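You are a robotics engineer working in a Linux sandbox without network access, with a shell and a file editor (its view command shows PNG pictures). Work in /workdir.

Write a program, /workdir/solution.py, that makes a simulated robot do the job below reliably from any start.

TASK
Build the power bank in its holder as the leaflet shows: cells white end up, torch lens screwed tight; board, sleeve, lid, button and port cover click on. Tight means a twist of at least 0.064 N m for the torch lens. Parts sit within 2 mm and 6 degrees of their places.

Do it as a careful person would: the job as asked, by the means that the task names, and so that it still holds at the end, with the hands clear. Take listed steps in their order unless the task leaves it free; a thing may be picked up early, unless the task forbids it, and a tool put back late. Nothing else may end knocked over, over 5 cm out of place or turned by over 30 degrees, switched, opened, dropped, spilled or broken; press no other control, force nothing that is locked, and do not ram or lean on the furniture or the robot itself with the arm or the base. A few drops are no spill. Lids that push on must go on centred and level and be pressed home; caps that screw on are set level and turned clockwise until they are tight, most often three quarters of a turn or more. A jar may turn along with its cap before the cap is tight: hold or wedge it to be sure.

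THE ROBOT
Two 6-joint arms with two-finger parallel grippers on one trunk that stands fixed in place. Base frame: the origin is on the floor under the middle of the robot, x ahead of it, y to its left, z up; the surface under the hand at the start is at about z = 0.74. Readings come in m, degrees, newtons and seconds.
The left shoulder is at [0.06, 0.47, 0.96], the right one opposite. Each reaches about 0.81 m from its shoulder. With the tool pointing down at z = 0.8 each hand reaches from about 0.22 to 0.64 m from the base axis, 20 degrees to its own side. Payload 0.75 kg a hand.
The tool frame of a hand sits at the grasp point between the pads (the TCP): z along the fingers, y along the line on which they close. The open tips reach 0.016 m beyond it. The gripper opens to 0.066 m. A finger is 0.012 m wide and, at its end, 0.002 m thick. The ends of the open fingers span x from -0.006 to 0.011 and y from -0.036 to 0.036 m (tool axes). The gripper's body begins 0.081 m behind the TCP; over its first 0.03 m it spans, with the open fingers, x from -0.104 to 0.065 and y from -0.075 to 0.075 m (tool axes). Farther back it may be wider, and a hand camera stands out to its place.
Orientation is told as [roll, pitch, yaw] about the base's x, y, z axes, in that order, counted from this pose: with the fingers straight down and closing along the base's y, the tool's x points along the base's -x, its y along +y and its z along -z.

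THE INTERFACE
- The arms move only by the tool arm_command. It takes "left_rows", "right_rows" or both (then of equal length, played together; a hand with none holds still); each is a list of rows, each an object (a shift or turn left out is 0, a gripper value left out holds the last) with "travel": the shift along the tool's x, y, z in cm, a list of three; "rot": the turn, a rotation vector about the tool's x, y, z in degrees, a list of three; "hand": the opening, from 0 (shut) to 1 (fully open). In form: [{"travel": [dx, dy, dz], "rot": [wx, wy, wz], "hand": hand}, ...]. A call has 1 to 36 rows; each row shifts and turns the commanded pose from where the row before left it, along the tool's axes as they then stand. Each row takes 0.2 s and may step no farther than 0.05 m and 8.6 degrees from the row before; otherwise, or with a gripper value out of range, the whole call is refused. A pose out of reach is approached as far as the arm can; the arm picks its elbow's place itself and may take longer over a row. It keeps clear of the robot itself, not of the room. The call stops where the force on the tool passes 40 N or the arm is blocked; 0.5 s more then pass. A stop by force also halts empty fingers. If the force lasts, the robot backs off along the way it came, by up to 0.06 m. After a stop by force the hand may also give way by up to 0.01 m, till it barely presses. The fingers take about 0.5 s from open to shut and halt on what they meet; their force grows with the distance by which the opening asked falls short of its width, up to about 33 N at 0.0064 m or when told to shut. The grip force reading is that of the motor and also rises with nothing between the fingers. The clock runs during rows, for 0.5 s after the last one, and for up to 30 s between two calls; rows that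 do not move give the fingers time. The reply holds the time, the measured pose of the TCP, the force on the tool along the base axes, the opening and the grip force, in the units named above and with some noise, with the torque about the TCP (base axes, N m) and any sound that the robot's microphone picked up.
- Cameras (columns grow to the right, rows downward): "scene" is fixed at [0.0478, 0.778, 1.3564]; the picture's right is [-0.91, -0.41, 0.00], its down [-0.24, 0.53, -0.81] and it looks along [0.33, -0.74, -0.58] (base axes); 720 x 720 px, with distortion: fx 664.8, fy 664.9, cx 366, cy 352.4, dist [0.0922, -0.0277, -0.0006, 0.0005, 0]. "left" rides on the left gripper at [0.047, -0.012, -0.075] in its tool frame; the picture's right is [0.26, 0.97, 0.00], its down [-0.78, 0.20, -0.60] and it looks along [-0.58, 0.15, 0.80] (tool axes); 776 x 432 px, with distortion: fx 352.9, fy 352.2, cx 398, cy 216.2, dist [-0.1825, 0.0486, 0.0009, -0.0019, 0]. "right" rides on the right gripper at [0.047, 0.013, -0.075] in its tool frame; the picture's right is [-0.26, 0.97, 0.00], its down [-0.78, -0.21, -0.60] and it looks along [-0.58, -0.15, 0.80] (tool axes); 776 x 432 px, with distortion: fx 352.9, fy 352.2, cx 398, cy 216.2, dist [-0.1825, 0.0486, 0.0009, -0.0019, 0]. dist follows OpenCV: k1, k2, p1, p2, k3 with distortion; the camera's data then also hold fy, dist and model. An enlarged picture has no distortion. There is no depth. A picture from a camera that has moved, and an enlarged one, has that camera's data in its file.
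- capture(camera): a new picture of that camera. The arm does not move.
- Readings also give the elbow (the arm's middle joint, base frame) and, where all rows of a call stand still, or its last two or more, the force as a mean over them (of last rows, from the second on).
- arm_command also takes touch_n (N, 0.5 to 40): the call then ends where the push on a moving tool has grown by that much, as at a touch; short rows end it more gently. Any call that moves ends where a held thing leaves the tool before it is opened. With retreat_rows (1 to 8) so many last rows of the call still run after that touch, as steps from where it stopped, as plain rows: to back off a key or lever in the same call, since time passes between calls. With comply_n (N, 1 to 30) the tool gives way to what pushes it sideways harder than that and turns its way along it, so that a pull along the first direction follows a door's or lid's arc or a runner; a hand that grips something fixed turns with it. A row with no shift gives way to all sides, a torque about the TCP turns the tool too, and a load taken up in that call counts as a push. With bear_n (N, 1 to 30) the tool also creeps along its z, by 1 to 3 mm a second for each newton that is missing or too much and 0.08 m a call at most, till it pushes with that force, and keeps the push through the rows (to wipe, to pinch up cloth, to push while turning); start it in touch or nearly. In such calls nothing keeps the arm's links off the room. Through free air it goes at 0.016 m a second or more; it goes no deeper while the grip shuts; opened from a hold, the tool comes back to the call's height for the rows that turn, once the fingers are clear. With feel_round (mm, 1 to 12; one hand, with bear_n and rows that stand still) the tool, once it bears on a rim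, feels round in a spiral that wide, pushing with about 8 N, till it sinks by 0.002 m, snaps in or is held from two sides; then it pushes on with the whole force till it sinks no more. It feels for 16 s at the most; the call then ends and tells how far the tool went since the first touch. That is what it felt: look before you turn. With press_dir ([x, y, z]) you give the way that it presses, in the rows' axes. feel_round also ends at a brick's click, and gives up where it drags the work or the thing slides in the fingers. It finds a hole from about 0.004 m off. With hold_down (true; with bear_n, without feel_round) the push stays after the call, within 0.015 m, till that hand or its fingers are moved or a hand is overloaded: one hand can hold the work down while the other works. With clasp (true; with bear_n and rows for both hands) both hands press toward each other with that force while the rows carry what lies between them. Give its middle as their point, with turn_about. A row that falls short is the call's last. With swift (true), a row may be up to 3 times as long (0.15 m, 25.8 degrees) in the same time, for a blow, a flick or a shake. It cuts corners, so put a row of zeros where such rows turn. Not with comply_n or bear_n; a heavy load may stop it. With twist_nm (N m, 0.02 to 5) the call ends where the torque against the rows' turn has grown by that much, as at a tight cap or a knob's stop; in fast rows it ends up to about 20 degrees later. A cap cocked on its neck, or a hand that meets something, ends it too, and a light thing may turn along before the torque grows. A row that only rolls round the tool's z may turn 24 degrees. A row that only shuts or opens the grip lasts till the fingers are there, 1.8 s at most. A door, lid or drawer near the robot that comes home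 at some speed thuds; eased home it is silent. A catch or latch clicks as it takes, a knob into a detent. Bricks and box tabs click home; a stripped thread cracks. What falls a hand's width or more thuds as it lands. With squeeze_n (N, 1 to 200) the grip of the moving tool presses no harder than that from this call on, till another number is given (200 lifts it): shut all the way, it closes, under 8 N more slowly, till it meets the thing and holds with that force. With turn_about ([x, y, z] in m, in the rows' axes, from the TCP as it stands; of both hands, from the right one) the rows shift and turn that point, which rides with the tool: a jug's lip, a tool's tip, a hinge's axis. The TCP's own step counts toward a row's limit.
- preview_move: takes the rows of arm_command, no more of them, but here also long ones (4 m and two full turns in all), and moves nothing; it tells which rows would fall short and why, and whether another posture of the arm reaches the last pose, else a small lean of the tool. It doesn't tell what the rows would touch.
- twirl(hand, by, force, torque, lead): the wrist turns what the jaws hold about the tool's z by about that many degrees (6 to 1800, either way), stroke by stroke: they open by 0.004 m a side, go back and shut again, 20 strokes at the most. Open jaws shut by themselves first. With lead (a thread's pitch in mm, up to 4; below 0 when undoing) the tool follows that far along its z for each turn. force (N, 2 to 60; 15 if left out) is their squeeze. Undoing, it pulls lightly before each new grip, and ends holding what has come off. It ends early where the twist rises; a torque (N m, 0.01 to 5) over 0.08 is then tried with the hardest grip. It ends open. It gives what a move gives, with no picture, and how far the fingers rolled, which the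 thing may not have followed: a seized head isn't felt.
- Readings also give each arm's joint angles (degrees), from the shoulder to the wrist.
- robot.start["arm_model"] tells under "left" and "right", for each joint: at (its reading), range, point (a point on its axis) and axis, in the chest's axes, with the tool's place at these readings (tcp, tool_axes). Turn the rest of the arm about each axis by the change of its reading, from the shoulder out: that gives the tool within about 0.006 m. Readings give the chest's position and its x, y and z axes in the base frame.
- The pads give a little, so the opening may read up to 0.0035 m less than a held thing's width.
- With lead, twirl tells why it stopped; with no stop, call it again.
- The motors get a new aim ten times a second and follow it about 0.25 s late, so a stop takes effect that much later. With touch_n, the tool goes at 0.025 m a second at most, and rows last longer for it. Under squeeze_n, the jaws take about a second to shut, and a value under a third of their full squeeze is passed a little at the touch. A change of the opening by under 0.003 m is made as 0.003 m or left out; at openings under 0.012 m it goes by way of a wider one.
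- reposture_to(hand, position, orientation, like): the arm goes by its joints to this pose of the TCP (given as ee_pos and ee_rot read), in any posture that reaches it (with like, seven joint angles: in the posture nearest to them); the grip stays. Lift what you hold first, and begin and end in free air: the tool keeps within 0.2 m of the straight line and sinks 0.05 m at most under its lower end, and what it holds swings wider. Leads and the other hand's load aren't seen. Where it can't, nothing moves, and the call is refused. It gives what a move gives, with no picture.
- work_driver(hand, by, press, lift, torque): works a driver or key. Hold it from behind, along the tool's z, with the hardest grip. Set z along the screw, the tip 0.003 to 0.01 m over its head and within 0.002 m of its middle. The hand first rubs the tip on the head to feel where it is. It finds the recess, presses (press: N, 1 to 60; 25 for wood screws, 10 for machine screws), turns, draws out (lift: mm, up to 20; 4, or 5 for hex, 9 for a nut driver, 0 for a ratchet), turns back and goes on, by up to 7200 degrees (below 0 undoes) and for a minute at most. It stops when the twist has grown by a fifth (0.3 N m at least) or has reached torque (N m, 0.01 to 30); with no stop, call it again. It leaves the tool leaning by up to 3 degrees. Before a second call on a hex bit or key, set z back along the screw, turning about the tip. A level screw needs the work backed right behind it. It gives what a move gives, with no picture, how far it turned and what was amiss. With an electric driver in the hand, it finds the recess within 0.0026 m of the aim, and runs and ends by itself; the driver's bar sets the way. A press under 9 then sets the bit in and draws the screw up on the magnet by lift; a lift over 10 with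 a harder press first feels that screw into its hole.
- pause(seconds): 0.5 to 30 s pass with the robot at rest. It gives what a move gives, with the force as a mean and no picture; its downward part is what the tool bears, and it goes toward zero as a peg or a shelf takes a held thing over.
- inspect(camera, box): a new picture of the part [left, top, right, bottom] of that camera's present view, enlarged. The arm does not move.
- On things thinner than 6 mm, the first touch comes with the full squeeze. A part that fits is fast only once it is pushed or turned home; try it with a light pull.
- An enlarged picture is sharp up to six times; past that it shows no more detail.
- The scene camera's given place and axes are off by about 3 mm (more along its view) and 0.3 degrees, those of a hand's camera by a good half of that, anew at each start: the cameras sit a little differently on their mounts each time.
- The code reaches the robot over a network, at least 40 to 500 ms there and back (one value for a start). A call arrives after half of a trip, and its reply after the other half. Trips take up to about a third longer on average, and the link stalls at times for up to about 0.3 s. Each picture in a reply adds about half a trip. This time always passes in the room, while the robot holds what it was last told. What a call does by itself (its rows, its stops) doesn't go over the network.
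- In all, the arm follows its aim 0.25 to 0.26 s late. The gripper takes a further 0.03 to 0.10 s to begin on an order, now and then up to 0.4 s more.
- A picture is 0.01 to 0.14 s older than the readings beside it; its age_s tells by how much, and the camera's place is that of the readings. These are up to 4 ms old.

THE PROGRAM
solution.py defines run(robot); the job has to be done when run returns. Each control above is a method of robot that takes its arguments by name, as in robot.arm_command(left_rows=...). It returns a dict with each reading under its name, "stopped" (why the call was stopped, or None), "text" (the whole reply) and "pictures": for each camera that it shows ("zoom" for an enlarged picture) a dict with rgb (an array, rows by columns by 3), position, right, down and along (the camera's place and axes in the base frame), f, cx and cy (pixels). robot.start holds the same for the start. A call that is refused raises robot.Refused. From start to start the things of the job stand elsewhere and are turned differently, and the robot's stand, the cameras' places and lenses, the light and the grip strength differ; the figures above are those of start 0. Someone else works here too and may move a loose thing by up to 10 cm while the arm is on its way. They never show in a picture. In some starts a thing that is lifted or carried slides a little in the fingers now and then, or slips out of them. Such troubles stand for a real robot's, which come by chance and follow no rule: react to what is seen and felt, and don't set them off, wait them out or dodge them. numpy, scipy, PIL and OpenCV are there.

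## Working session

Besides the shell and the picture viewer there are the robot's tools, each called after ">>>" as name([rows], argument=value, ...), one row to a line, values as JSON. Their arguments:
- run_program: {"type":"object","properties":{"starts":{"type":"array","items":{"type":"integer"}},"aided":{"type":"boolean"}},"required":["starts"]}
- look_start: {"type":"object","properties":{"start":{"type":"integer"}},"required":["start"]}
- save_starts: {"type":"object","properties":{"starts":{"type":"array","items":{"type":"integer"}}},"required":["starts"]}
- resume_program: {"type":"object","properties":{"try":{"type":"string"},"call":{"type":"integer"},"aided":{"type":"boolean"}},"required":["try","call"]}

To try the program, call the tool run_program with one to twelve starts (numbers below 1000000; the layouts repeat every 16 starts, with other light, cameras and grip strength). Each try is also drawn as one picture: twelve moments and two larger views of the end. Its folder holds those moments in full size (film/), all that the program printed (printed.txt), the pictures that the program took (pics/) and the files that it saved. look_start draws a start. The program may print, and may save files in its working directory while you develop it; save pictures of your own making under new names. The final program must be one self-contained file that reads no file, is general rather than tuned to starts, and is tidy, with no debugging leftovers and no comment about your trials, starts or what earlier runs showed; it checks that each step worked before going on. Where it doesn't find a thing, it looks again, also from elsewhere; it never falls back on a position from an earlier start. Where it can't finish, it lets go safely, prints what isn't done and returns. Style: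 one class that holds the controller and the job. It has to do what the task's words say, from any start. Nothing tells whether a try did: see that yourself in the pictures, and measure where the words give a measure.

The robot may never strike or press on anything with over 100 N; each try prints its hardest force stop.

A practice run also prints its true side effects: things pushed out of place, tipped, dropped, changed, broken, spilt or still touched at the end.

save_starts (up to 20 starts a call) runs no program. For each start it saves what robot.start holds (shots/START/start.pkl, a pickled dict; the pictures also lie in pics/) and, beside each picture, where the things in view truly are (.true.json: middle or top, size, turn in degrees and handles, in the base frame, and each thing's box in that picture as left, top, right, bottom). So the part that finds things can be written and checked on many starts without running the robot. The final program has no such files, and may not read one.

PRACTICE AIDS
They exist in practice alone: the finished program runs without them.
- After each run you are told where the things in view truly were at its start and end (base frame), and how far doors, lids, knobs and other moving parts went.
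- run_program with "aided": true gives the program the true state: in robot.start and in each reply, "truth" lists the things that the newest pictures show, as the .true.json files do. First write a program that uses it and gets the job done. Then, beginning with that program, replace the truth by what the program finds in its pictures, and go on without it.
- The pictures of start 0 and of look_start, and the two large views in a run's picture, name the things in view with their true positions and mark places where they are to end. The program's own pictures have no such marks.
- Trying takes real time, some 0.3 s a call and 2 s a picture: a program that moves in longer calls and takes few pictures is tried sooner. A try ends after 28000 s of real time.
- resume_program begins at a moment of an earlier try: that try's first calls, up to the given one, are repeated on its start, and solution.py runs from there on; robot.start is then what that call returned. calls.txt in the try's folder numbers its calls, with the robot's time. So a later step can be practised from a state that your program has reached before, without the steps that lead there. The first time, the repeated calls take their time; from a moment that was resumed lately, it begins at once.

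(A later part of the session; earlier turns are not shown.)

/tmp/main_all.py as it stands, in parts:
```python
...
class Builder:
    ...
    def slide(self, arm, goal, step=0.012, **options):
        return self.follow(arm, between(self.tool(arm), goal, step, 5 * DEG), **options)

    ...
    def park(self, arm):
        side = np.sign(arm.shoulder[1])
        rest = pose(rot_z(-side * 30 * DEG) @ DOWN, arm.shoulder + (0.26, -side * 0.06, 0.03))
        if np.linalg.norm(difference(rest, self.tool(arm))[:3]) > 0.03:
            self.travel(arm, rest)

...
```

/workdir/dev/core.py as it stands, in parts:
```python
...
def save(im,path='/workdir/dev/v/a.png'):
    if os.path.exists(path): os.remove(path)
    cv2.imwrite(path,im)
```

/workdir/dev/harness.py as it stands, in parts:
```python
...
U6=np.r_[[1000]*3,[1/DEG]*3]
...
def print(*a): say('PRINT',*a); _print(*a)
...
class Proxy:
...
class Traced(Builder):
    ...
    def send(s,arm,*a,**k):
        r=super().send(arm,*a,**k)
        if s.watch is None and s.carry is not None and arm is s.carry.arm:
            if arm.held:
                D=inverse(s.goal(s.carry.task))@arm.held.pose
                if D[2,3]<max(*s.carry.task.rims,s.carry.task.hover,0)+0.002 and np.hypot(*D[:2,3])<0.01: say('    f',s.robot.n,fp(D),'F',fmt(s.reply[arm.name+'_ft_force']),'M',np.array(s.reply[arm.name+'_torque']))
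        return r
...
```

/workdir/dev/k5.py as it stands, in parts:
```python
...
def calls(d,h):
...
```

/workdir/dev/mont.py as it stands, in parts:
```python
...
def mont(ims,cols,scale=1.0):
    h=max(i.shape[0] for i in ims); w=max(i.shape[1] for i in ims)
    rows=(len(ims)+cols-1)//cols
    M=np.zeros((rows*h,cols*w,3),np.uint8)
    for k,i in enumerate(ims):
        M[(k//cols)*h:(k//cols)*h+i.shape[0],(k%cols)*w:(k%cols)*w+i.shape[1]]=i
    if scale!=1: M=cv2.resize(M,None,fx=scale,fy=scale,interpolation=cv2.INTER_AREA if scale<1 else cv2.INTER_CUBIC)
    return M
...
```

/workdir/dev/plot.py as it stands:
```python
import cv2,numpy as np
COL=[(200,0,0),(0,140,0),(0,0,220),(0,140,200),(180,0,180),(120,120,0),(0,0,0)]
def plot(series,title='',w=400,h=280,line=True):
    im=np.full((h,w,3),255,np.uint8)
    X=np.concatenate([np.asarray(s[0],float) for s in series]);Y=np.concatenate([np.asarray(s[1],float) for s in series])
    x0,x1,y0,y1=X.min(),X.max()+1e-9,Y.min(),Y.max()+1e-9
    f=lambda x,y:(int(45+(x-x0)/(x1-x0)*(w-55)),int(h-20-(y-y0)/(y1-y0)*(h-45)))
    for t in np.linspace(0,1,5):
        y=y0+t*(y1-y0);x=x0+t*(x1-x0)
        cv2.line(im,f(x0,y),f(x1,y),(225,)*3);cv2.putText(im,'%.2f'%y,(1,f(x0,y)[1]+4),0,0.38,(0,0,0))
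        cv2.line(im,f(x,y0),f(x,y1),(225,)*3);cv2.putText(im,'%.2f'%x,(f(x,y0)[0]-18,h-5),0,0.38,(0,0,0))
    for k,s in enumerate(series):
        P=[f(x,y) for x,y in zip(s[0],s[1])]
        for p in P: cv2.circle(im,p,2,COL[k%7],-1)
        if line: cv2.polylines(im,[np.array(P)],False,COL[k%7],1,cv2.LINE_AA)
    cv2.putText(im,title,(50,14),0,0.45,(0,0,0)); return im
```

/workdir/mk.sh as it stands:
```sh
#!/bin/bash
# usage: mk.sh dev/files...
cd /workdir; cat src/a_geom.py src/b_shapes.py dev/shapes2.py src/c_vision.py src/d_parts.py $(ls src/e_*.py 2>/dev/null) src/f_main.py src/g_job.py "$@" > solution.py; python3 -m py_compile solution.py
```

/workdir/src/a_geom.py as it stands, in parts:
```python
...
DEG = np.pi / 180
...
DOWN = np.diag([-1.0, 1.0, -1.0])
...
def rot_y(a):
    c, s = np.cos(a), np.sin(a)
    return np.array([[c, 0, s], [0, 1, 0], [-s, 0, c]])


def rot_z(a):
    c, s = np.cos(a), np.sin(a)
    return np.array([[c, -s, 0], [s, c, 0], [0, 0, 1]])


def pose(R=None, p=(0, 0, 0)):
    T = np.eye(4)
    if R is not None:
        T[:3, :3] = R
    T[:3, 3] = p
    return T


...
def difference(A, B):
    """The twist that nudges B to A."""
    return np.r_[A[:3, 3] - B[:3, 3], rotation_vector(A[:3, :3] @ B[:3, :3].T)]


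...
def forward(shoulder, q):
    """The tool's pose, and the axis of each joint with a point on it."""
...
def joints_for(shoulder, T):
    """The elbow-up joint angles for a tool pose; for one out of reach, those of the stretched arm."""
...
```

```bash
cd /workdir; cat dev/e9.py dev/e5.py; cat > dev/y1.py <<'E'

def run(robot):
    s=Traced(Proxy(robot)); arm=s.arms[0]; s.park(s.arms[1])
    T0=pose(rot_z(-60*DEG)@DOWN@rot_y(10*DEG),(0.46,0.12,0.86))
    s.slide(arm,T0); q0=joints_for(arm.shoulder,arm.aim)
    def go(q,n=2): s.send(arm,[forward(arm.shoulder,q)[0]]*n)
    for j in range(6):
        A=[1.0,2.0,1.6,1.2,1.2,1.2][j]; e=np.eye(6)[j]
        for x in np.r_[np.linspace(0,A,9)[1:],np.linspace(A,-A,17)[1:],np.linspace(-A,0,9)[1:]]: go(q0+e*x*DEG)
    # creep
    go(q0+np.ones(6)*2*DEG)
    for k in range(6): go(q0+np.ones(6)*2*DEG,5)
    rng=np.random.default_rng(1); q=q0.copy()
    for k in range(80):
        q=q+rng.normal(size=6)*0.8*DEG*(rng.random(6)<0.6)-0.1*(q-q0); go(q)
E
sed -i 's/^def run(robot):\n    Builder/XX/' src/g_job.py; ./mk.sh dev/harness.py dev/y1.py
```

```text
def run(robot):
    b=Bot(robot); h='left'; sh=SH[h]
    T0=tool([0.40,0.14,0.90],0); b.jgo(h,T0,still=10); q0=joints_for(sh,T0)
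    for k in range(6): b.play(h,[T0]*30)
    for j,st in ((0,0.04),(4,0.08),(2,0.08)):
      for mode in ('plain','roll'):
        for k in list(range(1,17))+list(range(15,-1,-1)):
            q=q0.copy(); q[j]+=k*st*DEG; T=forward(sh,q)[0]
            b.play(h,[T,T] if mode=='plain' else [T@pose(rot_z(2*DEG)),T]); b.log[-1]+=((j,mode,k*st),q0)
    b.save()
def run(robot):
    b=Bot(robot); h='left'
    T=tool([0.42,0.12,0.87],0); b.jgo(h,T,still=10); q0=joints_for(SH[h],T)
    def go(q,n=1,tag=None):
        b.play(h,[forward(SH[h],q)[0]]*n); b.log[-1]+=(tag,)
    for j,st in ((5,0.08),(0,0.03),(4,0.08)):
        for k in list(range(1,21))+list(range(19,-1,-1)):
            q=q0.copy(); q[j]+=k*st*DEG; go(q,1,(j,k*st))
    b.save()
```

>>> run_program(starts=[18,19])

```text
start 18: the program ran to its end; ended at 284 s after 281 calls; force stops 0; side effects: none; picture: runs/022_start18/film.png
truly, at the start (base frame, m): blue contact plate middle [0.3, -0.075, 0.752], turned -90.0 degrees; deep cell frame middle [0.345, 0.075, 0.752], turned -75.0 degrees; round cell middle [0.441, 0.39, 0.776], turned -87.0 degrees; round cell middle [0.443, 0.354, 0.776], turned -87.0 degrees; round cell middle [0.445, 0.318, 0.776], turned -87.0 degrees; round cell middle [0.447, 0.282, 0.776], turned -87.0 degrees; round cell middle [0.499, 0.211, 0.772], turned 57.0 degrees; round cell middle [0.278, 0.304, 0.772], turned 49.0 degrees; round cell middle [0.405, 0.352, 0.776], turned -87.0 degrees; round cell middle [0.407, 0.316, 0.776], turned -87.0 degrees; round cell middle [0.409, 0.28, 0.776], turned -87.0 degrees; round cell middle [0.359, 0.185, 0.772], turned -136.0 degrees; shallow cell frame middle [0.337, -0.236, 0.746], turned 96.0 degrees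; red contact plate middle [0.388, -0.075, 0.756], turned -90.0 degrees; charger board middle [0.486, -0.133, 0.752], turned -62.0 degrees; power bank sleeve middle [0.552, -0.269, 0.781], turned -87.0 degrees
truly, at the end (base frame, m): blue contact plate middle [0.3, -0.075, 0.752], turned -90.0 degrees; deep cell frame middle [0.345, 0.075, 0.752], turned -75.0 degrees; round cell middle [0.441, 0.39, 0.776], turned -87.0 degrees; round cell middle [0.443, 0.354, 0.776], turned -87.0 degrees; round cell middle [0.445, 0.318, 0.776], turned -87.0 degrees; round cell middle [0.447, 0.282, 0.776], turned -87.0 degrees; round cell middle [0.499, 0.211, 0.772], turned 57.0 degrees; round cell middle [0.278, 0.304, 0.772], turned 49.0 degrees; round cell middle [0.405, 0.352, 0.776], turned -87.0 degrees; round cell middle [0.407, 0.316, 0.776], turned -87.0 degrees; round cell middle [0.409, 0.28, 0.776], turned -87.0 degrees; round cell middle [0.359, 0.185, 0.772], turned -136.0 degrees; shallow cell frame middle [0.337, -0.236, 0.746], turned 96.0 degrees; red contact plate middle [0.388, -0.075, 0.756], turned -90.0 degrees; charger board middle [0.486, -0.133, 0.752], turned -62.0 degrees; power bank sleeve middle [0.552, -0.269, 0.781], turned -87.0 degrees

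start 19: the program ran to its end; ended at 320 s after 281 calls; force stops 0; side effects: none; picture: runs/022_start19/film.png
truly, at the start (base frame, m): blue contact plate middle [0.335, -0.127, 0.752], turned -83.0 degrees; deep cell frame middle [0.363, 0.258, 0.752], turned -174.0 degrees; round cell middle [0.485, 0.394, 0.772], turned 17.0 degrees; round cell middle [0.507, 0.291, 0.776], turned -90.0 degrees; round cell middle [0.507, 0.255, 0.776], turned -90.0 degrees; round cell middle [0.507, 0.219, 0.776], turned -90.0 degrees; round cell middle [0.543, 0.14, 0.772], turned 117.0 degrees; round cell middle [0.469, 0.327, 0.776], turned -90.0 degrees; round cell middle [0.469, 0.291, 0.776], turned -90.0 degrees; round cell middle [0.469, 0.255, 0.776], turned -90.0 degrees; round cell middle [0.469, 0.219, 0.776], turned -90.0 degrees; round cell middle [0.396, 0.066, 0.772], turned 110.0 degrees; shallow cell frame middle [0.348, -0.319, 0.746], turned 114.0 degrees; red contact plate middle [0.422, -0.116, 0.756], turned -83.0 degrees; charger board middle [0.486, -0.129, 0.752], turned 109.0 degrees; power bank sleeve middle [0.628, -0.261, 0.781], turned -90.0 degrees
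truly, at the end (base frame, m): blue contact plate middle [0.335, -0.127, 0.752], turned -83.0 degrees; deep cell frame middle [0.363, 0.258, 0.752], turned -174.0 degrees; round cell middle [0.485, 0.394, 0.772], turned 17.0 degrees; round cell middle [0.507, 0.291, 0.776], turned -90.0 degrees; round cell middle [0.507, 0.255, 0.776], turned -90.0 degrees; round cell middle [0.507, 0.219, 0.776], turned -90.0 degrees; round cell middle [0.543, 0.14, 0.772], turned 117.0 degrees; round cell middle [0.469, 0.327, 0.776], turned -90.0 degrees; round cell middle [0.469, 0.291, 0.776], turned -90.0 degrees; round cell middle [0.469, 0.255, 0.776], turned -90.0 degrees; round cell middle [0.469, 0.219, 0.776], turned -90.0 degrees; round cell middle [0.396, 0.066, 0.772], turned 110.0 degrees; shallow cell frame middle [0.348, -0.319, 0.746], turned 114.0 degrees; red contact plate middle [0.422, -0.116, 0.756], turned -83.0 degrees; charger board middle [0.486, -0.129, 0.752], turned 109.0 degrees; power bank sleeve middle [0.628, -0.261, 0.781], turned -90.0 degrees
```

```bash
cd /workdir; cat > dev/k9.py <<'E'
import sys; sys.path.insert(0,'/workdir/dev')
from k5 import *
from plot import plot
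ims=[]
CC=[calls(d,'left') for d in('runs/022_start18','runs/022_start19')]
for j in range(6):
    S=[];O=[]
    for C in CC:
        q0=C[0].A[-1]; R=C[1+32*j:33+32*j]
        S.append(([(c.A[-1,j]-q0[j])/DEG for c in R],[(c.q[j]-C[32*j].q[j])/DEG for c in R]))
    ims.append(plot(S,'joint %d q vs aim'%j,w=440,h=330))
C=CC[0]
ims2=plot([([c.n for c in C[:200]],[(c.A[-1,j]-c.q[j])/DEG for c in C[:200]]) for j in range(6)],'lag',w=1320,h=400)
save(np.vstack([mont(ims,3)[:,:1320],ims2]))
E
python3 dev/k9.py
```

```text
(no output)
```

View /workdir/dev/v/a.png

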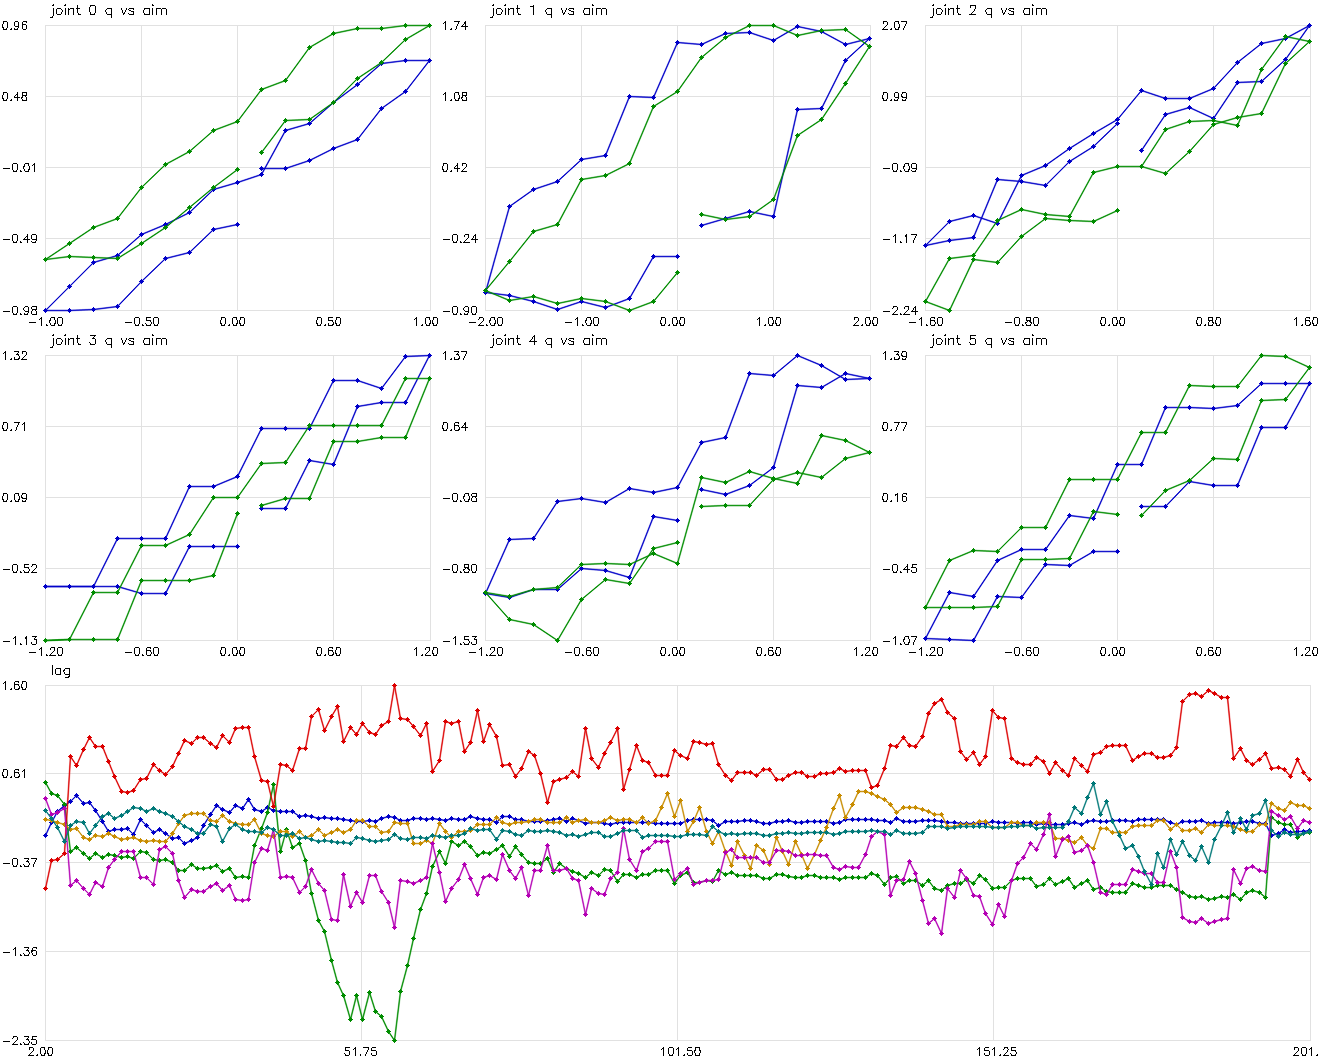

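```bash
cd /workdir; cat > dev/k9.py <<'E'
import sys; sys.path.insert(0,'/workdir/dev')
from k5 import *
from plot import plot
ims=[]
for d in('runs/022_start18','runs/022_start19'):
    C=calls(d,'left')[1:201]
    D=np.array([difference(forward(c.sh,c.q)[0],forward(c.sh,c.A[-1])[0])*U6 for c in C]); N=[c.n for c in C]
    ims+=[plot([(N,D[:,k]) for k in range(3)],'xyz',w=1320,h=280),plot([(N,D[:,k]) for k in range(3,6)],'rot',w=1320,h=220)]
save(np.vstack(ims))
C=calls('runs/022_start18','left')
for c in C[158:200]: print(c.n,(c.A[-1]-C[0].A[-1])/DEG,c.qr,'%.1f'%c.dt,c.F)
E
python3 dev/k9.py
```

```text
160 [ 0.  -0.   0.  -0.  -0.3  0. ] [ 42.5  51.7   0.   48.2  -3.2  90.  -17.7] 0.9 [ 1.7 -1.3 -1.2]
161 [ 0.   -0.    0.   -0.   -0.15  0.  ] [ 42.5  51.7   0.   48.2  -3.3  90.5 -17.7] 1.0 [ 1.  -0.8  0.2]
162 [ 0. -0.  0. -0. -0.  0.] [ 42.5  51.7   0.   48.2  -3.3  90.5 -17.7] 1.0 [ 1.1 -1.1 -0.2]
163 [ 0.   -0.    0.   -0.   -0.    0.15] [ 42.5  51.7   0.   48.2  -3.3  90.5 -17.7] 1.0 [0.4 0.  0.5]
164 [ 0.  -0.   0.  -0.  -0.   0.3] [ 42.5  51.7   0.   48.2  -3.3  90.6 -17.7] 0.9 [ 0.2 -0.3  0.7]
165 [ 0.   -0.    0.   -0.   -0.    0.45] [ 42.5  51.7   0.   48.2  -3.4  90.6 -17.9] 1.0 [-0.4  1.2 -0.7]
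166 [ 0.  -0.   0.  -0.  -0.   0.6] [ 42.5  51.7   0.   48.2  -3.4  90.7 -17.9] 1.0 [-1.1  0.2 -0.4]
167 [ 0.   -0.    0.   -0.   -0.    0.75] [ 42.5  51.7   0.   48.2  -3.4  90.7 -17.9] 0.9 [ 0.   0.2 -0.3]
168 [ 0.  -0.   0.  -0.  -0.   0.9] [ 42.5  51.7   0.   48.1  -3.3  91.1 -18.4] 1.0 [-0.8  0.   0.6]
169 [ 0.   -0.    0.   -0.   -0.    1.05] [ 42.5  51.7   0.   48.1  -3.3  91.  -18.4] 0.9 [ 1.  -0.7  0.6]
170 [ 0.  -0.   0.  -0.  -0.   1.2] [ 42.5  51.7   0.   48.1  -3.3  90.9 -18.8] 1.0 [ 0.4 -0.3  0.1]
171 [ 0.   -0.    0.   -0.   -0.    1.05] [ 42.5  51.7   0.   48.1  -3.3  90.9 -18.8] 1.0 [-0.1 -0.4  0.4]
172 [ 0.  -0.   0.  -0.  -0.   0.9] [ 42.5  51.7   0.   48.1  -3.3  90.9 -18.8] 1.0 [ 0.5 -0.6 -0.6]
173 [ 0.   -0.    0.   -0.   -0.    0.75] [ 42.5  51.7   0.   48.1  -3.2  90.9 -18.6] 0.9 [-0.3  0.2  0.8]
174 [ 0.  -0.   0.  -0.  -0.   0.6] [ 42.5  51.7   0.   48.1  -3.2  90.9 -18.6] 1.0 [-0.9  0.7  0.8]
175 [ 0.   -0.    0.   -0.   -0.    0.45] [ 42.5  51.7   0.   48.1  -3.2  90.9 -18.6] 1.0 [0.5 0.3 0. ]
176 [ 0.  -0.   0.  -0.  -0.   0.3] [ 42.5  51.7   0.   48.1  -3.2  90.9 -18.6] 0.9 [-0.1  1.5  1. ]
177 [ 0.   -0.    0.   -0.   -0.    0.15] [ 42.5  51.7   0.   48.1  -3.1  91.  -18.2] 1.0 [-0.7  0.3  0.6]
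178 [ 0. -0.  0. -0. -0.  0.] [ 42.5  51.7   0.   48.1  -3.1  91.  -18.2] 1.0 [ 0.3 -0.1  0.2]
179 [ 0.   -0.    0.   -0.   -0.   -0.15] [ 42.5  51.7   0.   48.1  -3.2  90.7 -17.7] 0.9 [ 0.8 -0.1 -1.2]
180 [ 0.  -0.   0.  -0.  -0.  -0.3] [ 42.5  51.7   0.   48.1  -3.2  90.8 -17.7] 1.0 [-1.6  1.1 -0.2]
181 [ 0.   -0.    0.   -0.   -0.   -0.45] [ 42.5  51.8   0.   47.6  -3.2  91.3 -17.4] 1.0 [-3.3  4.2  0.2]
182 [ 0.  -0.   0.  -0.  -0.  -0.6] [ 42.5  51.8   0.   47.5  -3.2  91.4 -17.4] 0.9 [-3.6  3.  -0.8]
183 [ 0.   -0.    0.   -0.   -0.   -0.75] [ 42.5  51.8   0.   47.5  -3.2  91.3 -17.3] 1.0 [-0.8  1.5 -0.3]
184 [ 0.  -0.   0.  -0.  -0.  -0.9] [ 42.5  51.8   0.   47.5  -3.2  91.3 -17. ] 1.0 [-0.9 -0.2 -0.2]
185 [ 0.   -0.    0.   -0.   -0.   -1.05] [ 42.5  51.8   0.   47.5  -3.2  91.4 -17. ] 0.9 [0.  1.  0.3]
186 [ 0.  -0.   0.  -0.  -0.  -1.2] [ 42.5  51.8   0.   47.5  -3.2  91.4 -16.6] 1.0 [-0.9  1.9 -0.7]
187 [ 0.   -0.    0.   -0.   -0.   -1.05] [ 42.5  51.8   0.   47.5  -3.2  91.4 -16.6] 1.0 [-1.3  0.   0.3]
188 [ 0.  -0.   0.  -0.  -0.  -0.9] [ 42.5  51.8   0.   47.5  -3.2  91.4 -16.6] 0.9 [-0.9  1.3 -0.3]
189 [ 0.   -0.    0.   -0.   -0.   -0.75] [ 42.5  51.8   0.   48.2  -3.2  90.8 -16.9] 1.0 [-1.8  0.4 -0.9]
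190 [ 0.  -0.   0.  -0.  -0.  -0.6] [ 42.5  51.8   0.   48.1  -3.2  90.9 -16.9] 1.0 [-1.7  1.1 -0.4]
191 [ 0.   -0.    0.   -0.   -0.   -0.45] [ 42.5  51.8   0.   48.2  -3.2  90.9 -17.2] 1.0 [ 1.9 -1.6  0.5]
192 [ 0.  -0.   0.  -0.  -0.  -0.3] [ 42.5  51.8   0.   48.2  -3.2  90.9 -17.2] 0.9 [ 1.3 -1.6 -0.5]
193 [ 0.   -0.    0.   -0.   -0.   -0.15] [ 42.5  51.8   0.   48.2  -3.2  90.9 -17.3] 1.0 [ 0.2 -0.3  0.4]
194 [ 0. -0.  0. -0. -0.  0.] [ 42.5  51.8   0.   48.2  -3.2  90.7 -17.4] 1.0 [ 1.6 -1.7  0.9]
195 [2. 2. 2. 2. 2. 2.] [ 40.4  53.    0.   50.2  -5.   92.2 -19.7] 0.9 [0.1 0.  1.7]
196 [2. 2. 2. 2. 2. 2.] [ 40.4  53.    0.   50.2  -5.   92.3 -19.7] 1.6 [-0.4  1.2  1.1]
197 [2. 2. 2. 2. 2. 2.] [ 40.4  53.1   0.   50.2  -5.   92.3 -19.7] 1.6 [-0.4  0.6  1.1]
198 [2. 2. 2. 2. 2. 2.] [ 40.4  53.1   0.   50.2  -5.   92.3 -19.7] 1.5 [-1.   1.3  1. ]
199 [2. 2. 2. 2. 2. 2.] [ 40.4  53.1   0.   50.3  -5.   92.3 -19.7] 1.6 [-1.4  0.7  0.3]
200 [2. 2. 2. 2. 2. 2.] [ 40.4  53.1   0.   50.3  -5.   92.3 -19.7] 1.6 [-0.9  0.4  0.3]
201 [2. 2. 2. 2. 2. 2.] [ 40.4  53.2   0.   50.3  -5.   92.3 -19.7] 1.5 [ 0.3  0.2 -0.2]
```

View /workdir/dev/v/a.png

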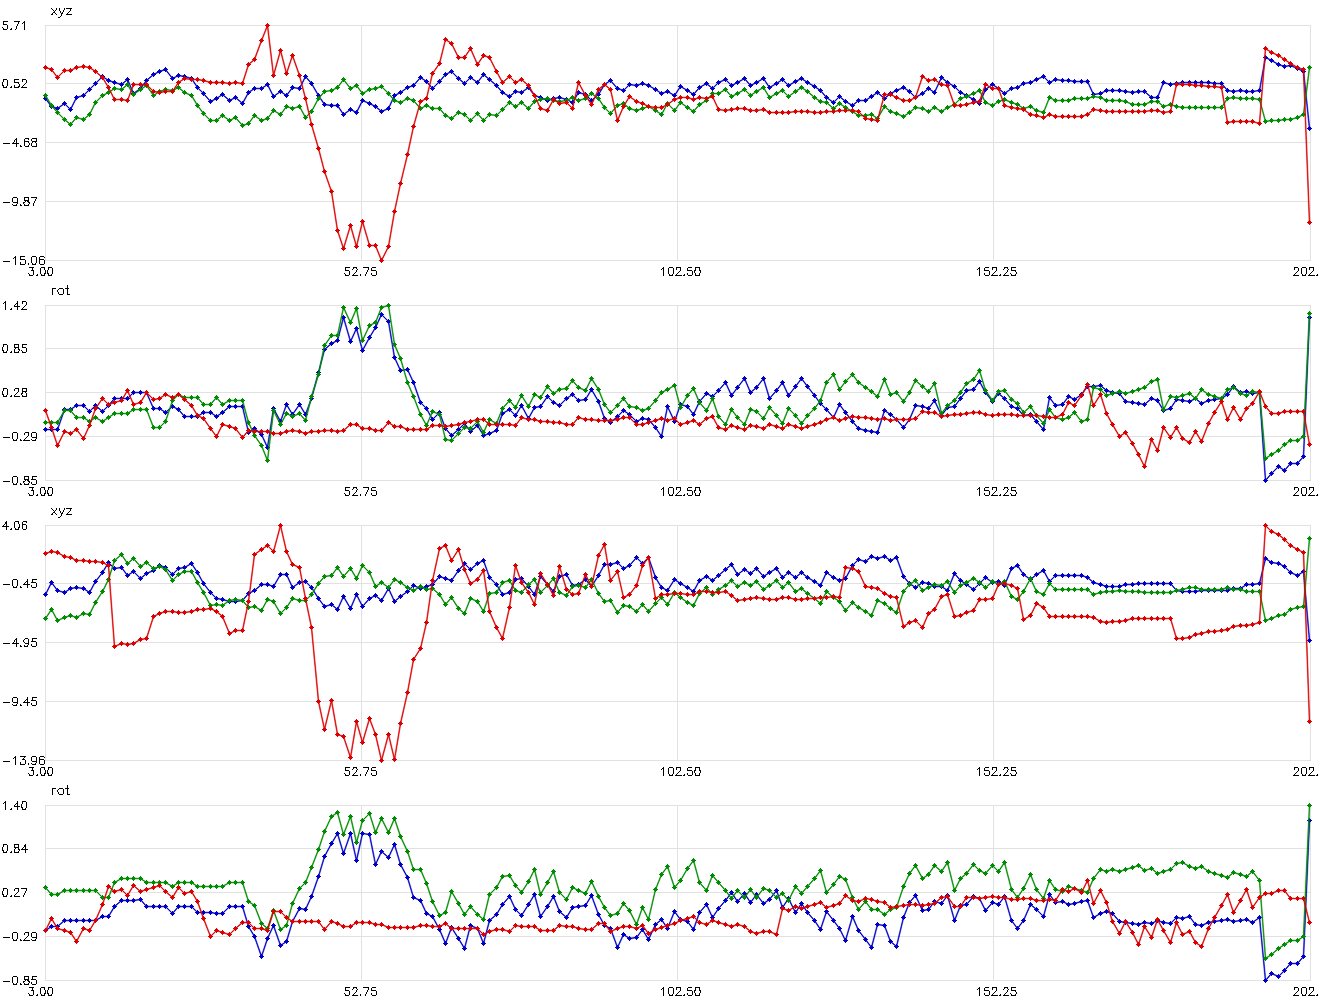

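```bash
cd /workdir; cat > dev/y1.py <<'E'

def run(robot):
    s=Traced(Proxy(robot)); arm=s.arms[0]; s.park(s.arms[1])
    T0=pose(rot_z(-60*DEG)@DOWN@rot_y(10*DEG),(0.46,0.12,0.86))
    s.slide(arm,T0); q0=joints_for(arm.shoulder,arm.aim)
    def go(q,k):
        T=forward(arm.shoulder,q)[0]; s.send(arm,[T@pose(rot_z(k*DEG)),T,T])
    for k in (1.2,3,0.5):
        for i in range(10): go(q0,k)
    for j in range(5):
        A=[1.0,2.0,1.6,1.2,1.2,1.2][j]; e=np.eye(6)[j]
        for x in np.r_[np.linspace(0,A,9)[1:],np.linspace(A,-A,17)[1:],np.linspace(-A,0,9)[1:]]: go(q0+e*x*DEG,1.5)
E
./mk.sh dev/harness.py dev/y1.py
cat > dev/k9.py <<'E'
import sys; sys.path.insert(0,'/workdir/dev')
from k5 import *
from plot import plot
ims=[]
CC=[calls(d,'left') for d in sorted(glob.glob('runs/%s_*'%sys.argv[1]))]
for j in range(5):
    S=[];O=[]
    for C in CC:
        q0=C[0].A[-1]; R=C[31+32*j:63+32*j]
        S.append(([(c.A[-1,j]-q0[j])/DEG for c in R],[(c.q[j]-C[30+32*j].q[j])/DEG for c in R]))
    ims.append(plot(S,'joint %d q vs aim'%j,w=440,h=300))
ims2=[plot([([c.n for c in C[:200]],[np.clip((c.A[-1,j]-c.q[j])/DEG,-1.3,2) for c in C[:200]]) for j in range(6)],'lag',w=1320,h=330) for C in CC]
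save(np.vstack([mont(ims,3)[:,:1320]]+ims2))
E
```

```text
(no output)
```

>>> run_program(starts=[18])

```text
start 18: the program ran to its end; ended at 232 s after 192 calls; force stops 0; side effects: none; picture: runs/023_start18/film.png
truly, at the start (base frame, m): blue contact plate middle [0.3, -0.075, 0.752], turned -90.0 degrees; deep cell frame middle [0.345, 0.075, 0.752], turned -75.0 degrees; round cell middle [0.441, 0.39, 0.776], turned -87.0 degrees; round cell middle [0.443, 0.354, 0.776], turned -87.0 degrees; round cell middle [0.445, 0.318, 0.776], turned -87.0 degrees; round cell middle [0.447, 0.282, 0.776], turned -87.0 degrees; round cell middle [0.499, 0.211, 0.772], turned 57.0 degrees; round cell middle [0.278, 0.304, 0.772], turned 49.0 degrees; round cell middle [0.405, 0.352, 0.776], turned -87.0 degrees; round cell middle [0.407, 0.316, 0.776], turned -87.0 degrees; round cell middle [0.409, 0.28, 0.776], turned -87.0 degrees; round cell middle [0.359, 0.185, 0.772], turned -136.0 degrees; shallow cell frame middle [0.337, -0.236, 0.746], turned 96.0 degrees; red contact plate middle [0.388, -0.075, 0.756], turned -90.0 degrees; charger board middle [0.486, -0.133, 0.752], turned -62.0 degrees; power bank sleeve middle [0.552, -0.269, 0.781], turned -87.0 degrees
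truly, at the end (base frame, m): blue contact plate middle [0.3, -0.075, 0.752], turned -90.0 degrees; deep cell frame middle [0.345, 0.075, 0.752], turned -75.0 degrees; round cell middle [0.441, 0.39, 0.776], turned -87.0 degrees; round cell middle [0.443, 0.354, 0.776], turned -87.0 degrees; round cell middle [0.445, 0.318, 0.776], turned -87.0 degrees; round cell middle [0.447, 0.282, 0.776], turned -87.0 degrees; round cell middle [0.499, 0.211, 0.772], turned 57.0 degrees; round cell middle [0.278, 0.304, 0.772], turned 49.0 degrees; round cell middle [0.405, 0.352, 0.776], turned -87.0 degrees; round cell middle [0.407, 0.316, 0.776], turned -87.0 degrees; round cell middle [0.409, 0.28, 0.776], turned -87.0 degrees; round cell middle [0.359, 0.185, 0.772], turned -136.0 degrees; shallow cell frame middle [0.337, -0.236, 0.746], turned 96.0 degrees; red contact plate middle [0.388, -0.075, 0.756], turned -90.0 degrees; charger board middle [0.486, -0.133, 0.752], turned -62.0 degrees; power bank sleeve middle [0.552, -0.269, 0.781], turned -87.0 degrees
```

```bash
cd /workdir; python3 dev/k9.py 023
```

```text
(no output)
```

View /workdir/dev/v/a.png

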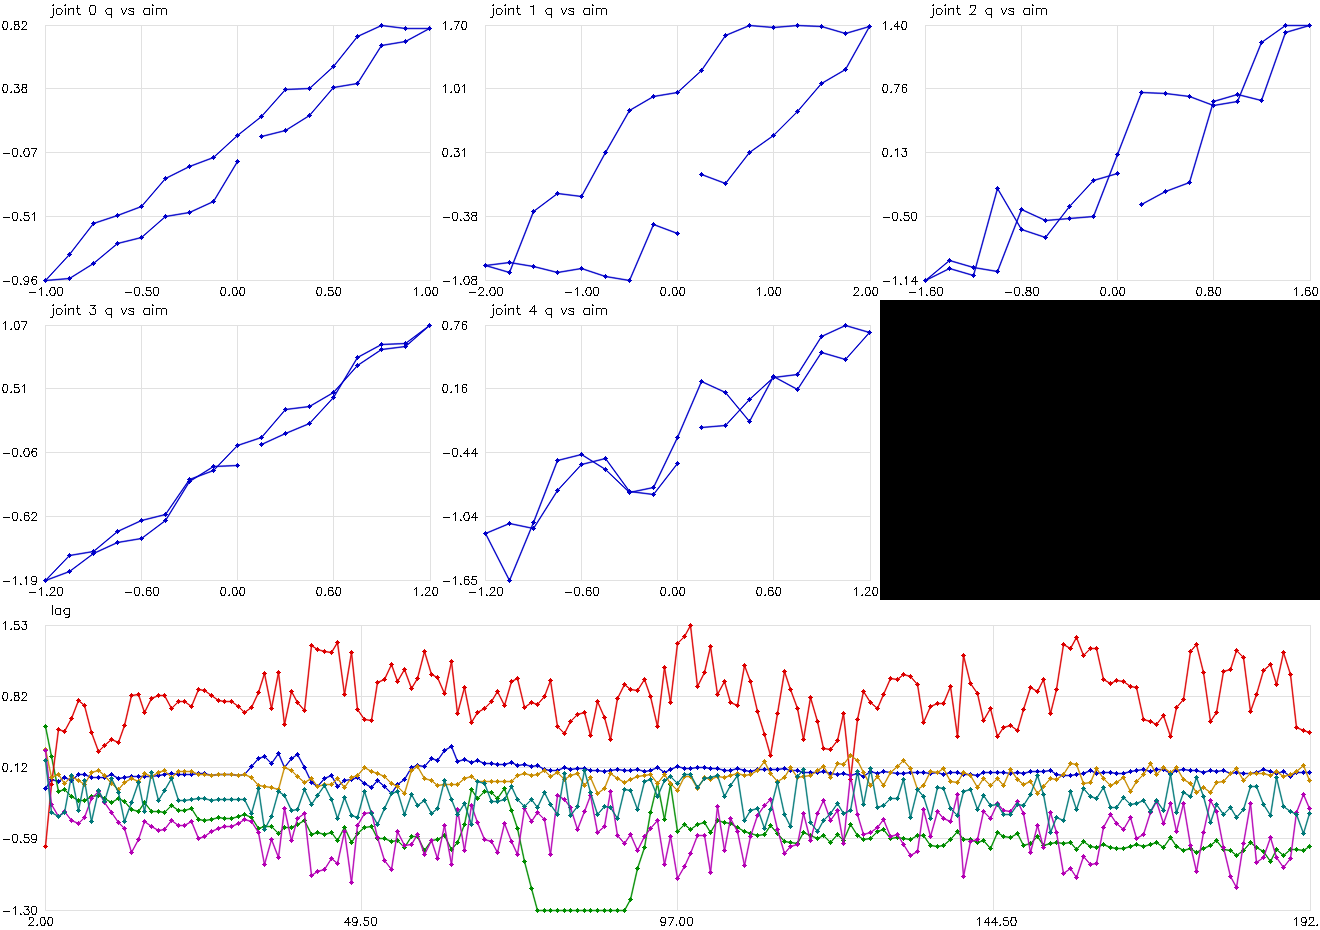

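```bash
cd /workdir; f(){ grep -v "look [lr]  $" runs/021_start$1/log.txt | cut -c1-170 | grep -B$2 -A$3 "PRINT" ; }; echo ==24; f 24 17 2 | head -90
```

```text
==24
81 131s look r deep:299/0.99/9 
82 132s steer 1 [-0.6 -0.1 0.9 0.2 -0.1 -0.1]
83 134s attach deep width 42.9 33.1
85 135s look r deep:257/0.93/2 hand[0.1 -1.1 -0.3 -0.4 -0.0 -0.0]
87 141s look r deep:260/0.97/0 hand[0.0 -1.1 -0.3 -0.4 0.0 -0.0]
89 143s look r deep:260/0.98/0 hand[0.0 -1.1 -0.3 -0.4 -0.1 -0.0]
91 145s look r deep:259/0.99/0 hand[-0.0 -1.1 -0.3 -0.4 -0.1 -0.0]
101 156s steer 10 [-0.5 1.5 4.1 1.6 -2.0 0.0]
    f 102 [1.5 0.5 1.1 0.0 -0.1 179.9] F [7.2 4.6 -2.9] M [-0.05 -0.02 -0.04]
    f 103 [1.0 0.8 -0.4 0.2 0.1 180.0] F [-0.9 -3.0 3.1] M [-0.17  0.01 -0.07]
    f 104 [-2.7 -2.8 -1.0 0.3 0.2 -179.3] F [6.3 4.4 -0.2] M [-0.05  0.01  0.01]
106 162s look r deep:288/0.95/1 holder?:101/0.52/8 
106 162s REL deep [0.9 1.3 -0.2 -0.0 -0.1 -0.1] sd [0.1 0.1 0.1 0.1 0.2 0.0]
106 162s PLAN cell [436.8 48.5 743.3 -0.3 -0.2 8.2] right direct cost 1.6 lean -24 at [0.0 0.0 59.7] cpu 0.4
108 167s look r cell:77/0.86/1 
110 169s look r cell:69/0.88/2 
116 176s steer 6 [-5.0 -0.9 -9.2 -0.9 0.4 -0.1]
PRINT Trying again: the fingers missed the cell.
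121 190s PLAN cell [438.5 48.7 741.7 -0.5 -0.2 -0.1] right direct cost 1.6 lean -24 at [0.0 0.0 59.7] cpu 0.5
124 206s look r holder?:49/0.45/1 cell:76/0.91/1 
--
245 388s look l cell:31/0.87/0 hand[0.2 -0.1 -0.8 2.8 -0.3 -0.0]
246 389s steer 1 [-0.2 0.2 0.7 -0.0 -0.9 -1.9]
    f 247 [1.9 1.7 23.6 0.2 -0.4 109.4] F [5.1 -6.1 0.2] M [ 0.06  0.04 -0.04]
    f 248 [1.9 0.3 24.4 0.2 -0.3 109.0] F [2.5 -1.9 -0.3] M [-0.02 -0.09 -0.01]
    f 249 [2.0 -0.3 24.2 0.0 -0.3 108.9] F [-2.2 2.2 -0.5] M [-0.02 -0.06  0.02]
    f 250 [2.8 0.7 23.0 0.1 -0.2 108.9] F [0.7 -0.4 -0.4] M [-0.04 -0.05  0.02]
    f 251 [-0.3 -2.0 24.9 -0.4 0.5 108.9] F [3.2 -3.4 -1.9] M [-0.06 -0.05  0.02]
252 402s look l cell:30/0.87/0 hand[0.2 -0.1 -0.7 2.8 -0.3 -0.0]
256 406s steer 4 [0.5 0.1 0.4 -0.2 0.3 1.0]
    f 258 [0.4 2.3 25.0 0.1 -0.2 109.3] F [-3.2 3.0 -1.4] M [-0.01 -0.04 -0.03]
    f 259 [1.4 2.0 24.1 0.1 -0.3 108.9] F [-2.0 1.2 -0.5] M [ 0.02 -0.05  0.  ]
    f 260 [1.6 4.7 24.1 0.6 -0.4 109.1] F [-0.7 0.1 0.6] M [-0.07 -0.09  0.02]
262 418s look l cell:31/0.87/0 hand[0.1 -0.1 -0.8 2.7 -0.3 -0.0]
267 424s steer 5 [-0.5 0.2 -1.1 0.7 0.2 -0.1]
    f 268 [-0.4 -1.0 23.7 0.3 0.1 108.6] F [-3.4 4.7 1.9] M [-0.01 -0.09  0.05]
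    f 270 [1.5 -1.1 23.6 0.3 -0.3 108.5] F [1.3 -0.9 0.0] M [-0.08 -0.09  0.03]
    f 271 [0.4 -0.6 23.6 0.1 -0.2 108.4] F [1.6 -1.6 0.1] M [-0.08 -0.07  0.03]
PRINT Trying again: the cell doesn't go in.
276 452s look r deep:324/0.75/15 cell?:69/0.52/2 cell:67/0.97/16 
278 454s look r holder?:94/0.52/1 cell?:68/0.53/1 
```

```bash
cd /workdir; f(){ grep -v "look [lr]  $" runs/021_start$1/log.txt | cut -c1-170 | grep -B$2 -A$3 "PRINT" ; }; echo ==29; f 29 14 2 | head -70; echo ==30; f 30 20 2 | head -40; grep -h "REL" runs/021_start{18,19,24,29,30}/log.txt | cut -d' ' -f3-10 | grep -v cell
```

```text
==29
56 113s steer 3 [-0.0 -0.1 -0.9 -0.4 -0.7 -0.3]
57 115s attach blue width 41.6 33.3
59 116s look l blue:199/1.00/1 red?:102/0.16/3 lid?:123/0.16/26 hand[0.4 -0.1 -0.5 1.4 -0.1 -0.1]
61 120s look l blue:198/0.99/0 hand[0.1 -0.1 -0.3 1.5 -0.2 -0.1]
63 123s look l blue:198/0.99/0 holder?:30/0.40/1 hand[0.1 -0.1 -0.3 1.6 -0.3 -0.1]
65 125s look l deep?:40/0.47/0 blue:198/0.97/0 hand[0.0 -0.0 -0.5 1.5 -0.1 -0.2]
75 138s steer 10 [2.1 -0.4 1.4 -0.8 -1.1 -0.4]
    f 76 [-0.2 -2.5 11.7 -1.2 0.7 -179.6] F [-1.5 1.3 -0.5] M [-0.03 -0.04  0.  ]
78 141s look l blue:227/0.93/0 
78 141s REL blue [-0.3 0.0 -0.5 -0.2 -0.1 -0.2] sd [0.0 0.1 0.2 0.2 0.4 0.1]
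78 141s PLAN deep [279.8 141.3 739.3 0.2 -0.1 23.3] left direct cost 0.5 lean 8 at [0.0 0.0 18.9] cpu 0.4
80 148s look l deep:315/0.83/1 red?:130/0.12/0 
82 151s look l deep?:304/0.05/4 red?:32/0.03/0 
84 153s look l deep?:308/0.05/2 red?:68/0.12/3 
PRINT Trying again: the deep isn't where it should be.
86 157s PLAN deep [314.3 200.6 739.2 0.5 0.1 24.0] left direct cost 0.6 lean 0 at [0.0 0.0 18.7] cpu 0.4
88 163s look l deep:289/0.99/2 
--
218 362s look l holder?:57/0.40/6 cell:49/0.98/1 hand[-0.1 -0.6 0.0 0.1 -0.3 0.0]
220 364s look l holder?:55/0.07/1 cell:49/0.96/0 hand[-0.0 -0.6 -0.2 0.1 -0.2 0.0]
226 372s steer 6 [-0.1 0.1 0.7 0.1 -0.2 2.5]
    f 227 [1.1 0.7 21.2 0.3 -0.3 45.1] F [-1.8 2.2 4.8] M [ 0.1  -0.02 -0.01]
    f 228 [-1.5 -1.7 9.5 0.1 0.0 45.0] F [-0.9 1.5 1.0] M [-0.1  -0.09 -0.01]
    f 229 [-1.3 -1.6 8.8 0.1 -0.1 45.0] F [1.3 -1.3 -0.6] M [0.02 0.1  0.04]
231 379s look l holder?:65/0.40/1 cell:69/0.99/2 
231 379s REL cell [-0.1 0.0 -0.4 0.1 -0.2 -0.2] sd [0.4 0.7 1.0 0.6 0.4 1.5]
231 379s PLAN cell [450.4 362.2 744.8 -1.3 2.1 -5.9] left direct cost 0.3 lean 8 at [0.0 0.0 59.9] cpu 0.4
233 383s look l rack?:83/0.94/65 cell:77/0.82/1 
235 385s look l rack?:72/0.19/11 cell:77/0.83/0 
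239 391s steer 4 [0.8 -0.3 -0.4 -0.6 -0.8 -0.1]
240 393s attach cell width 16.8 33.0
   ! 241 ['stopped in row 4 (left hand): the held thing left the tool; the commanded pose is now the measured one']
PRINT Trying again: the cell left the fingers.
244 401s look l rack?:267/0.97/78 
246 404s look l red?:155/0.14/1 rack?:251/0.97/74 
248 407s PLAN cell [473.4 380.8 744.0 -2.3 -1.4 -3.5] left direct cost 0.4 lean 8 at [0.0 0.0 59.9] cpu 0.5
250 414s look l cell?:84/0.31/1 
252 416s look l cell?:83/0.35/2 
PRINT Trying again: the cell isn't where it should be.
254 422s look l cell?:26/0.50/0 
256 424s look l red?:234/0.13/1 
==30
    f 131 [0.8 0.1 11.2 0.1 0.0 100.1] F [-0.2 -1.3 0.6] M [-0.02 -0.05  0.03]
    f 132 [1.2 -0.1 10.6 0.1 -0.1 100.5] F [0.2 2.0 -1.3] M [0.02 0.   0.04]
134 229s look r blue?:42/0.21/2 holder?:33/0.21/4 cell:69/0.87/0 button?:34/0.00/0 
134 229s REL cell [0.5 -0.3 -0.4 -0.3 -0.1 -0.0] sd [0.6 0.8 0.7 0.6 0.5 1.5]
134 229s PLAN cell [283.3 100.3 739.5 0.0 0.1 -0.2] left direct cost 0.8 lean -8 at [0.0 0.0 59.9] cpu 0.5
137 243s look l deep?:59/0.25/0 red?:71/0.11/2 holder?:40/0.55/1 sleeve?:129/0.24/6 board?:196/0.19/7 cell:96/0.99/1 
139 245s look l deep?:56/0.16/0 red?:86/0.17/4 holder?:29/0.38/0 sleeve?:94/0.30/4 board?:190/0.05/0 cell:96/0.98/1 
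141 248s steer 2 [0.2 0.7 1.0 -0.2 0.2 0.1]
142 250s attach cell width 16.8 31.0
144 251s look l cell:58/0.98/1 hand[0.5 0.5 0.1 -0.5 0.9 0.1]
146 258s look l deep?:124/0.37/28 holder?:48/0.42/4 cell:56/0.96/1 hand[0.2 0.6 0.3 -0.4 0.5 0.1]
148 260s look l deep?:141/0.18/20 holder?:58/0.45/8 cell:58/0.98/1 hand[0.6 0.4 -0.2 -0.2 0.6 0.1]
150 262s look l deep?:138/0.16/20 holder?:56/0.39/5 cell:58/0.98/0 hand[0.7 0.3 -0.4 -0.3 0.6 0.1]
153 266s steer 3 [0.0 0.3 -1.0 -0.1 0.5 -0.1]
    f 155 [0.9 1.2 23.6 0.2 -0.1 75.2] F [0.0 0.4 -1.9] M [-0.05 -0.08  0.  ]
    f 156 [-1.1 2.3 21.5 0.0 0.1 75.3] F [1.7 -0.6 -2.2] M [-0.08 -0.09  0.05]
    f 157 [-0.4 3.3 15.4 0.3 -0.4 74.9] F [2.6 -0.6 1.2] M [ 0.1  -0.07 -0.01]
    f 158 [-0.0 3.1 16.9 0.3 -0.4 74.9] F [1.1 -0.3 -0.8] M [0.04 0.05 0.04]
160 279s look l deep?:118/0.17/16 holder?:48/0.44/6 sleeve?:506/0.27/8 cell?:74/0.30/22 cell?:41/0.17/1 
162 281s look l deep?:95/0.17/11 red?:38/0.34/0 holder?:42/0.48/5 sleeve?:510/0.25/11 cell?:76/0.34/23 cell?:58/0.12/0 
PRINT Trying again: the cell isn't where it should be.
164 286s look l red?:135/0.10/1 lid?:60/0.02/0 board?:83/0.28/2 cell?:76/0.25/1 
166 289s look l red?:169/0.31/26 board?:78/0.36/12 cell?:77/0.25/26 
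REL blue [0.7 0.9 -0.7 -0.1 0.0 0.0]
REL deep [0.0 -0.1 0.0 -0.1 0.3 0.1]
REL shallow [-0.6 0.7 -0.2 0.0 -0.2 -0.1]
REL red [-0.0 -0.5 -0.1 -0.7 0.0 -0.1]
REL board [-0.1 0.2 -0.8 0.4 -0.2 0.5]
REL sleeve [3.5 -0.6 2.2 -0.1 2.9 1.9]
REL lid [-1.7 -1.8 -1.9 -4.1 -1.4 -3.1]
  part=carry.arm.held; super().release(carry); say(s.t(),'REL',part.kind,fp(inverse(s.goal(carry.task))@part.pose),'sd',fmt(np.sqrt(np.diag(part.seen.spread))*U6))
REL blue [3.4 0.6 1.7 0.2 -4.6 -0.6]
REL deep [1.3 1.7 -1.7 -0.2 0.3 -0.3]
REL shallow [-0.2 -0.6 -0.9 -0.0 -0.2 0.3]
REL red [0.1 -0.4 0.4 0.3 0.4 -0.1]
REL board [0.9 -0.5 1.0 -0.2 -0.1 -1.5]
REL blue [-0.0 -0.4 -0.6 0.1 0.2 -0.2]
REL deep [0.9 1.3 -0.2 -0.0 -0.1 -0.1]
REL blue [-0.3 0.0 -0.5 -0.2 -0.1 -0.2]
REL deep [0.7 -0.2 -0.0 0.0 0.3 0.2]
REL blue [0.6 -0.5 -0.1 -0.8 0.4 -0.0]
REL deep [0.6 0.9 -0.6 -0.1 0.6 -1.2]
  part=carry.arm.held; super().release(carry); say(s.t(),'REL',part.kind,fp(inverse(s.goal(carry.task))@part.pose),'sd',fmt(np.sqrt(np.diag(part.seen.spread))*U6))
```

```bash
cd /workdir; grep -l "feel_round\|bear_n" dev/*.py old/* 2>/dev/null; grep -n "feel_round\|bear_n" dev/*.py old/* 2>/dev/null | cut -c1-220 | head; grep -l "feel_round" runs/*/calls.txt; grep -h -i "felt\|feel" runs/*/printed.txt runs/*/log.txt 2>/dev/null | cut -c1-260 | head
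```

```text
dev/e6.py
dev/e6.py:31:    b.play(h,[b.C[h]]*10,bear_n=5); say('bear5')
dev/e6.py:32:    b.play(h,[b.C[h]]*10,bear_n=5); say('bear5')
dev/e6.py:33:    b.play(h,[b.C[h]]*10,bear_n=20); say('bear20')
dev/e6.py:36:    b.play(h,[b.C[h]]*5,bear_n=10,feel_round=3); say('feel')
```

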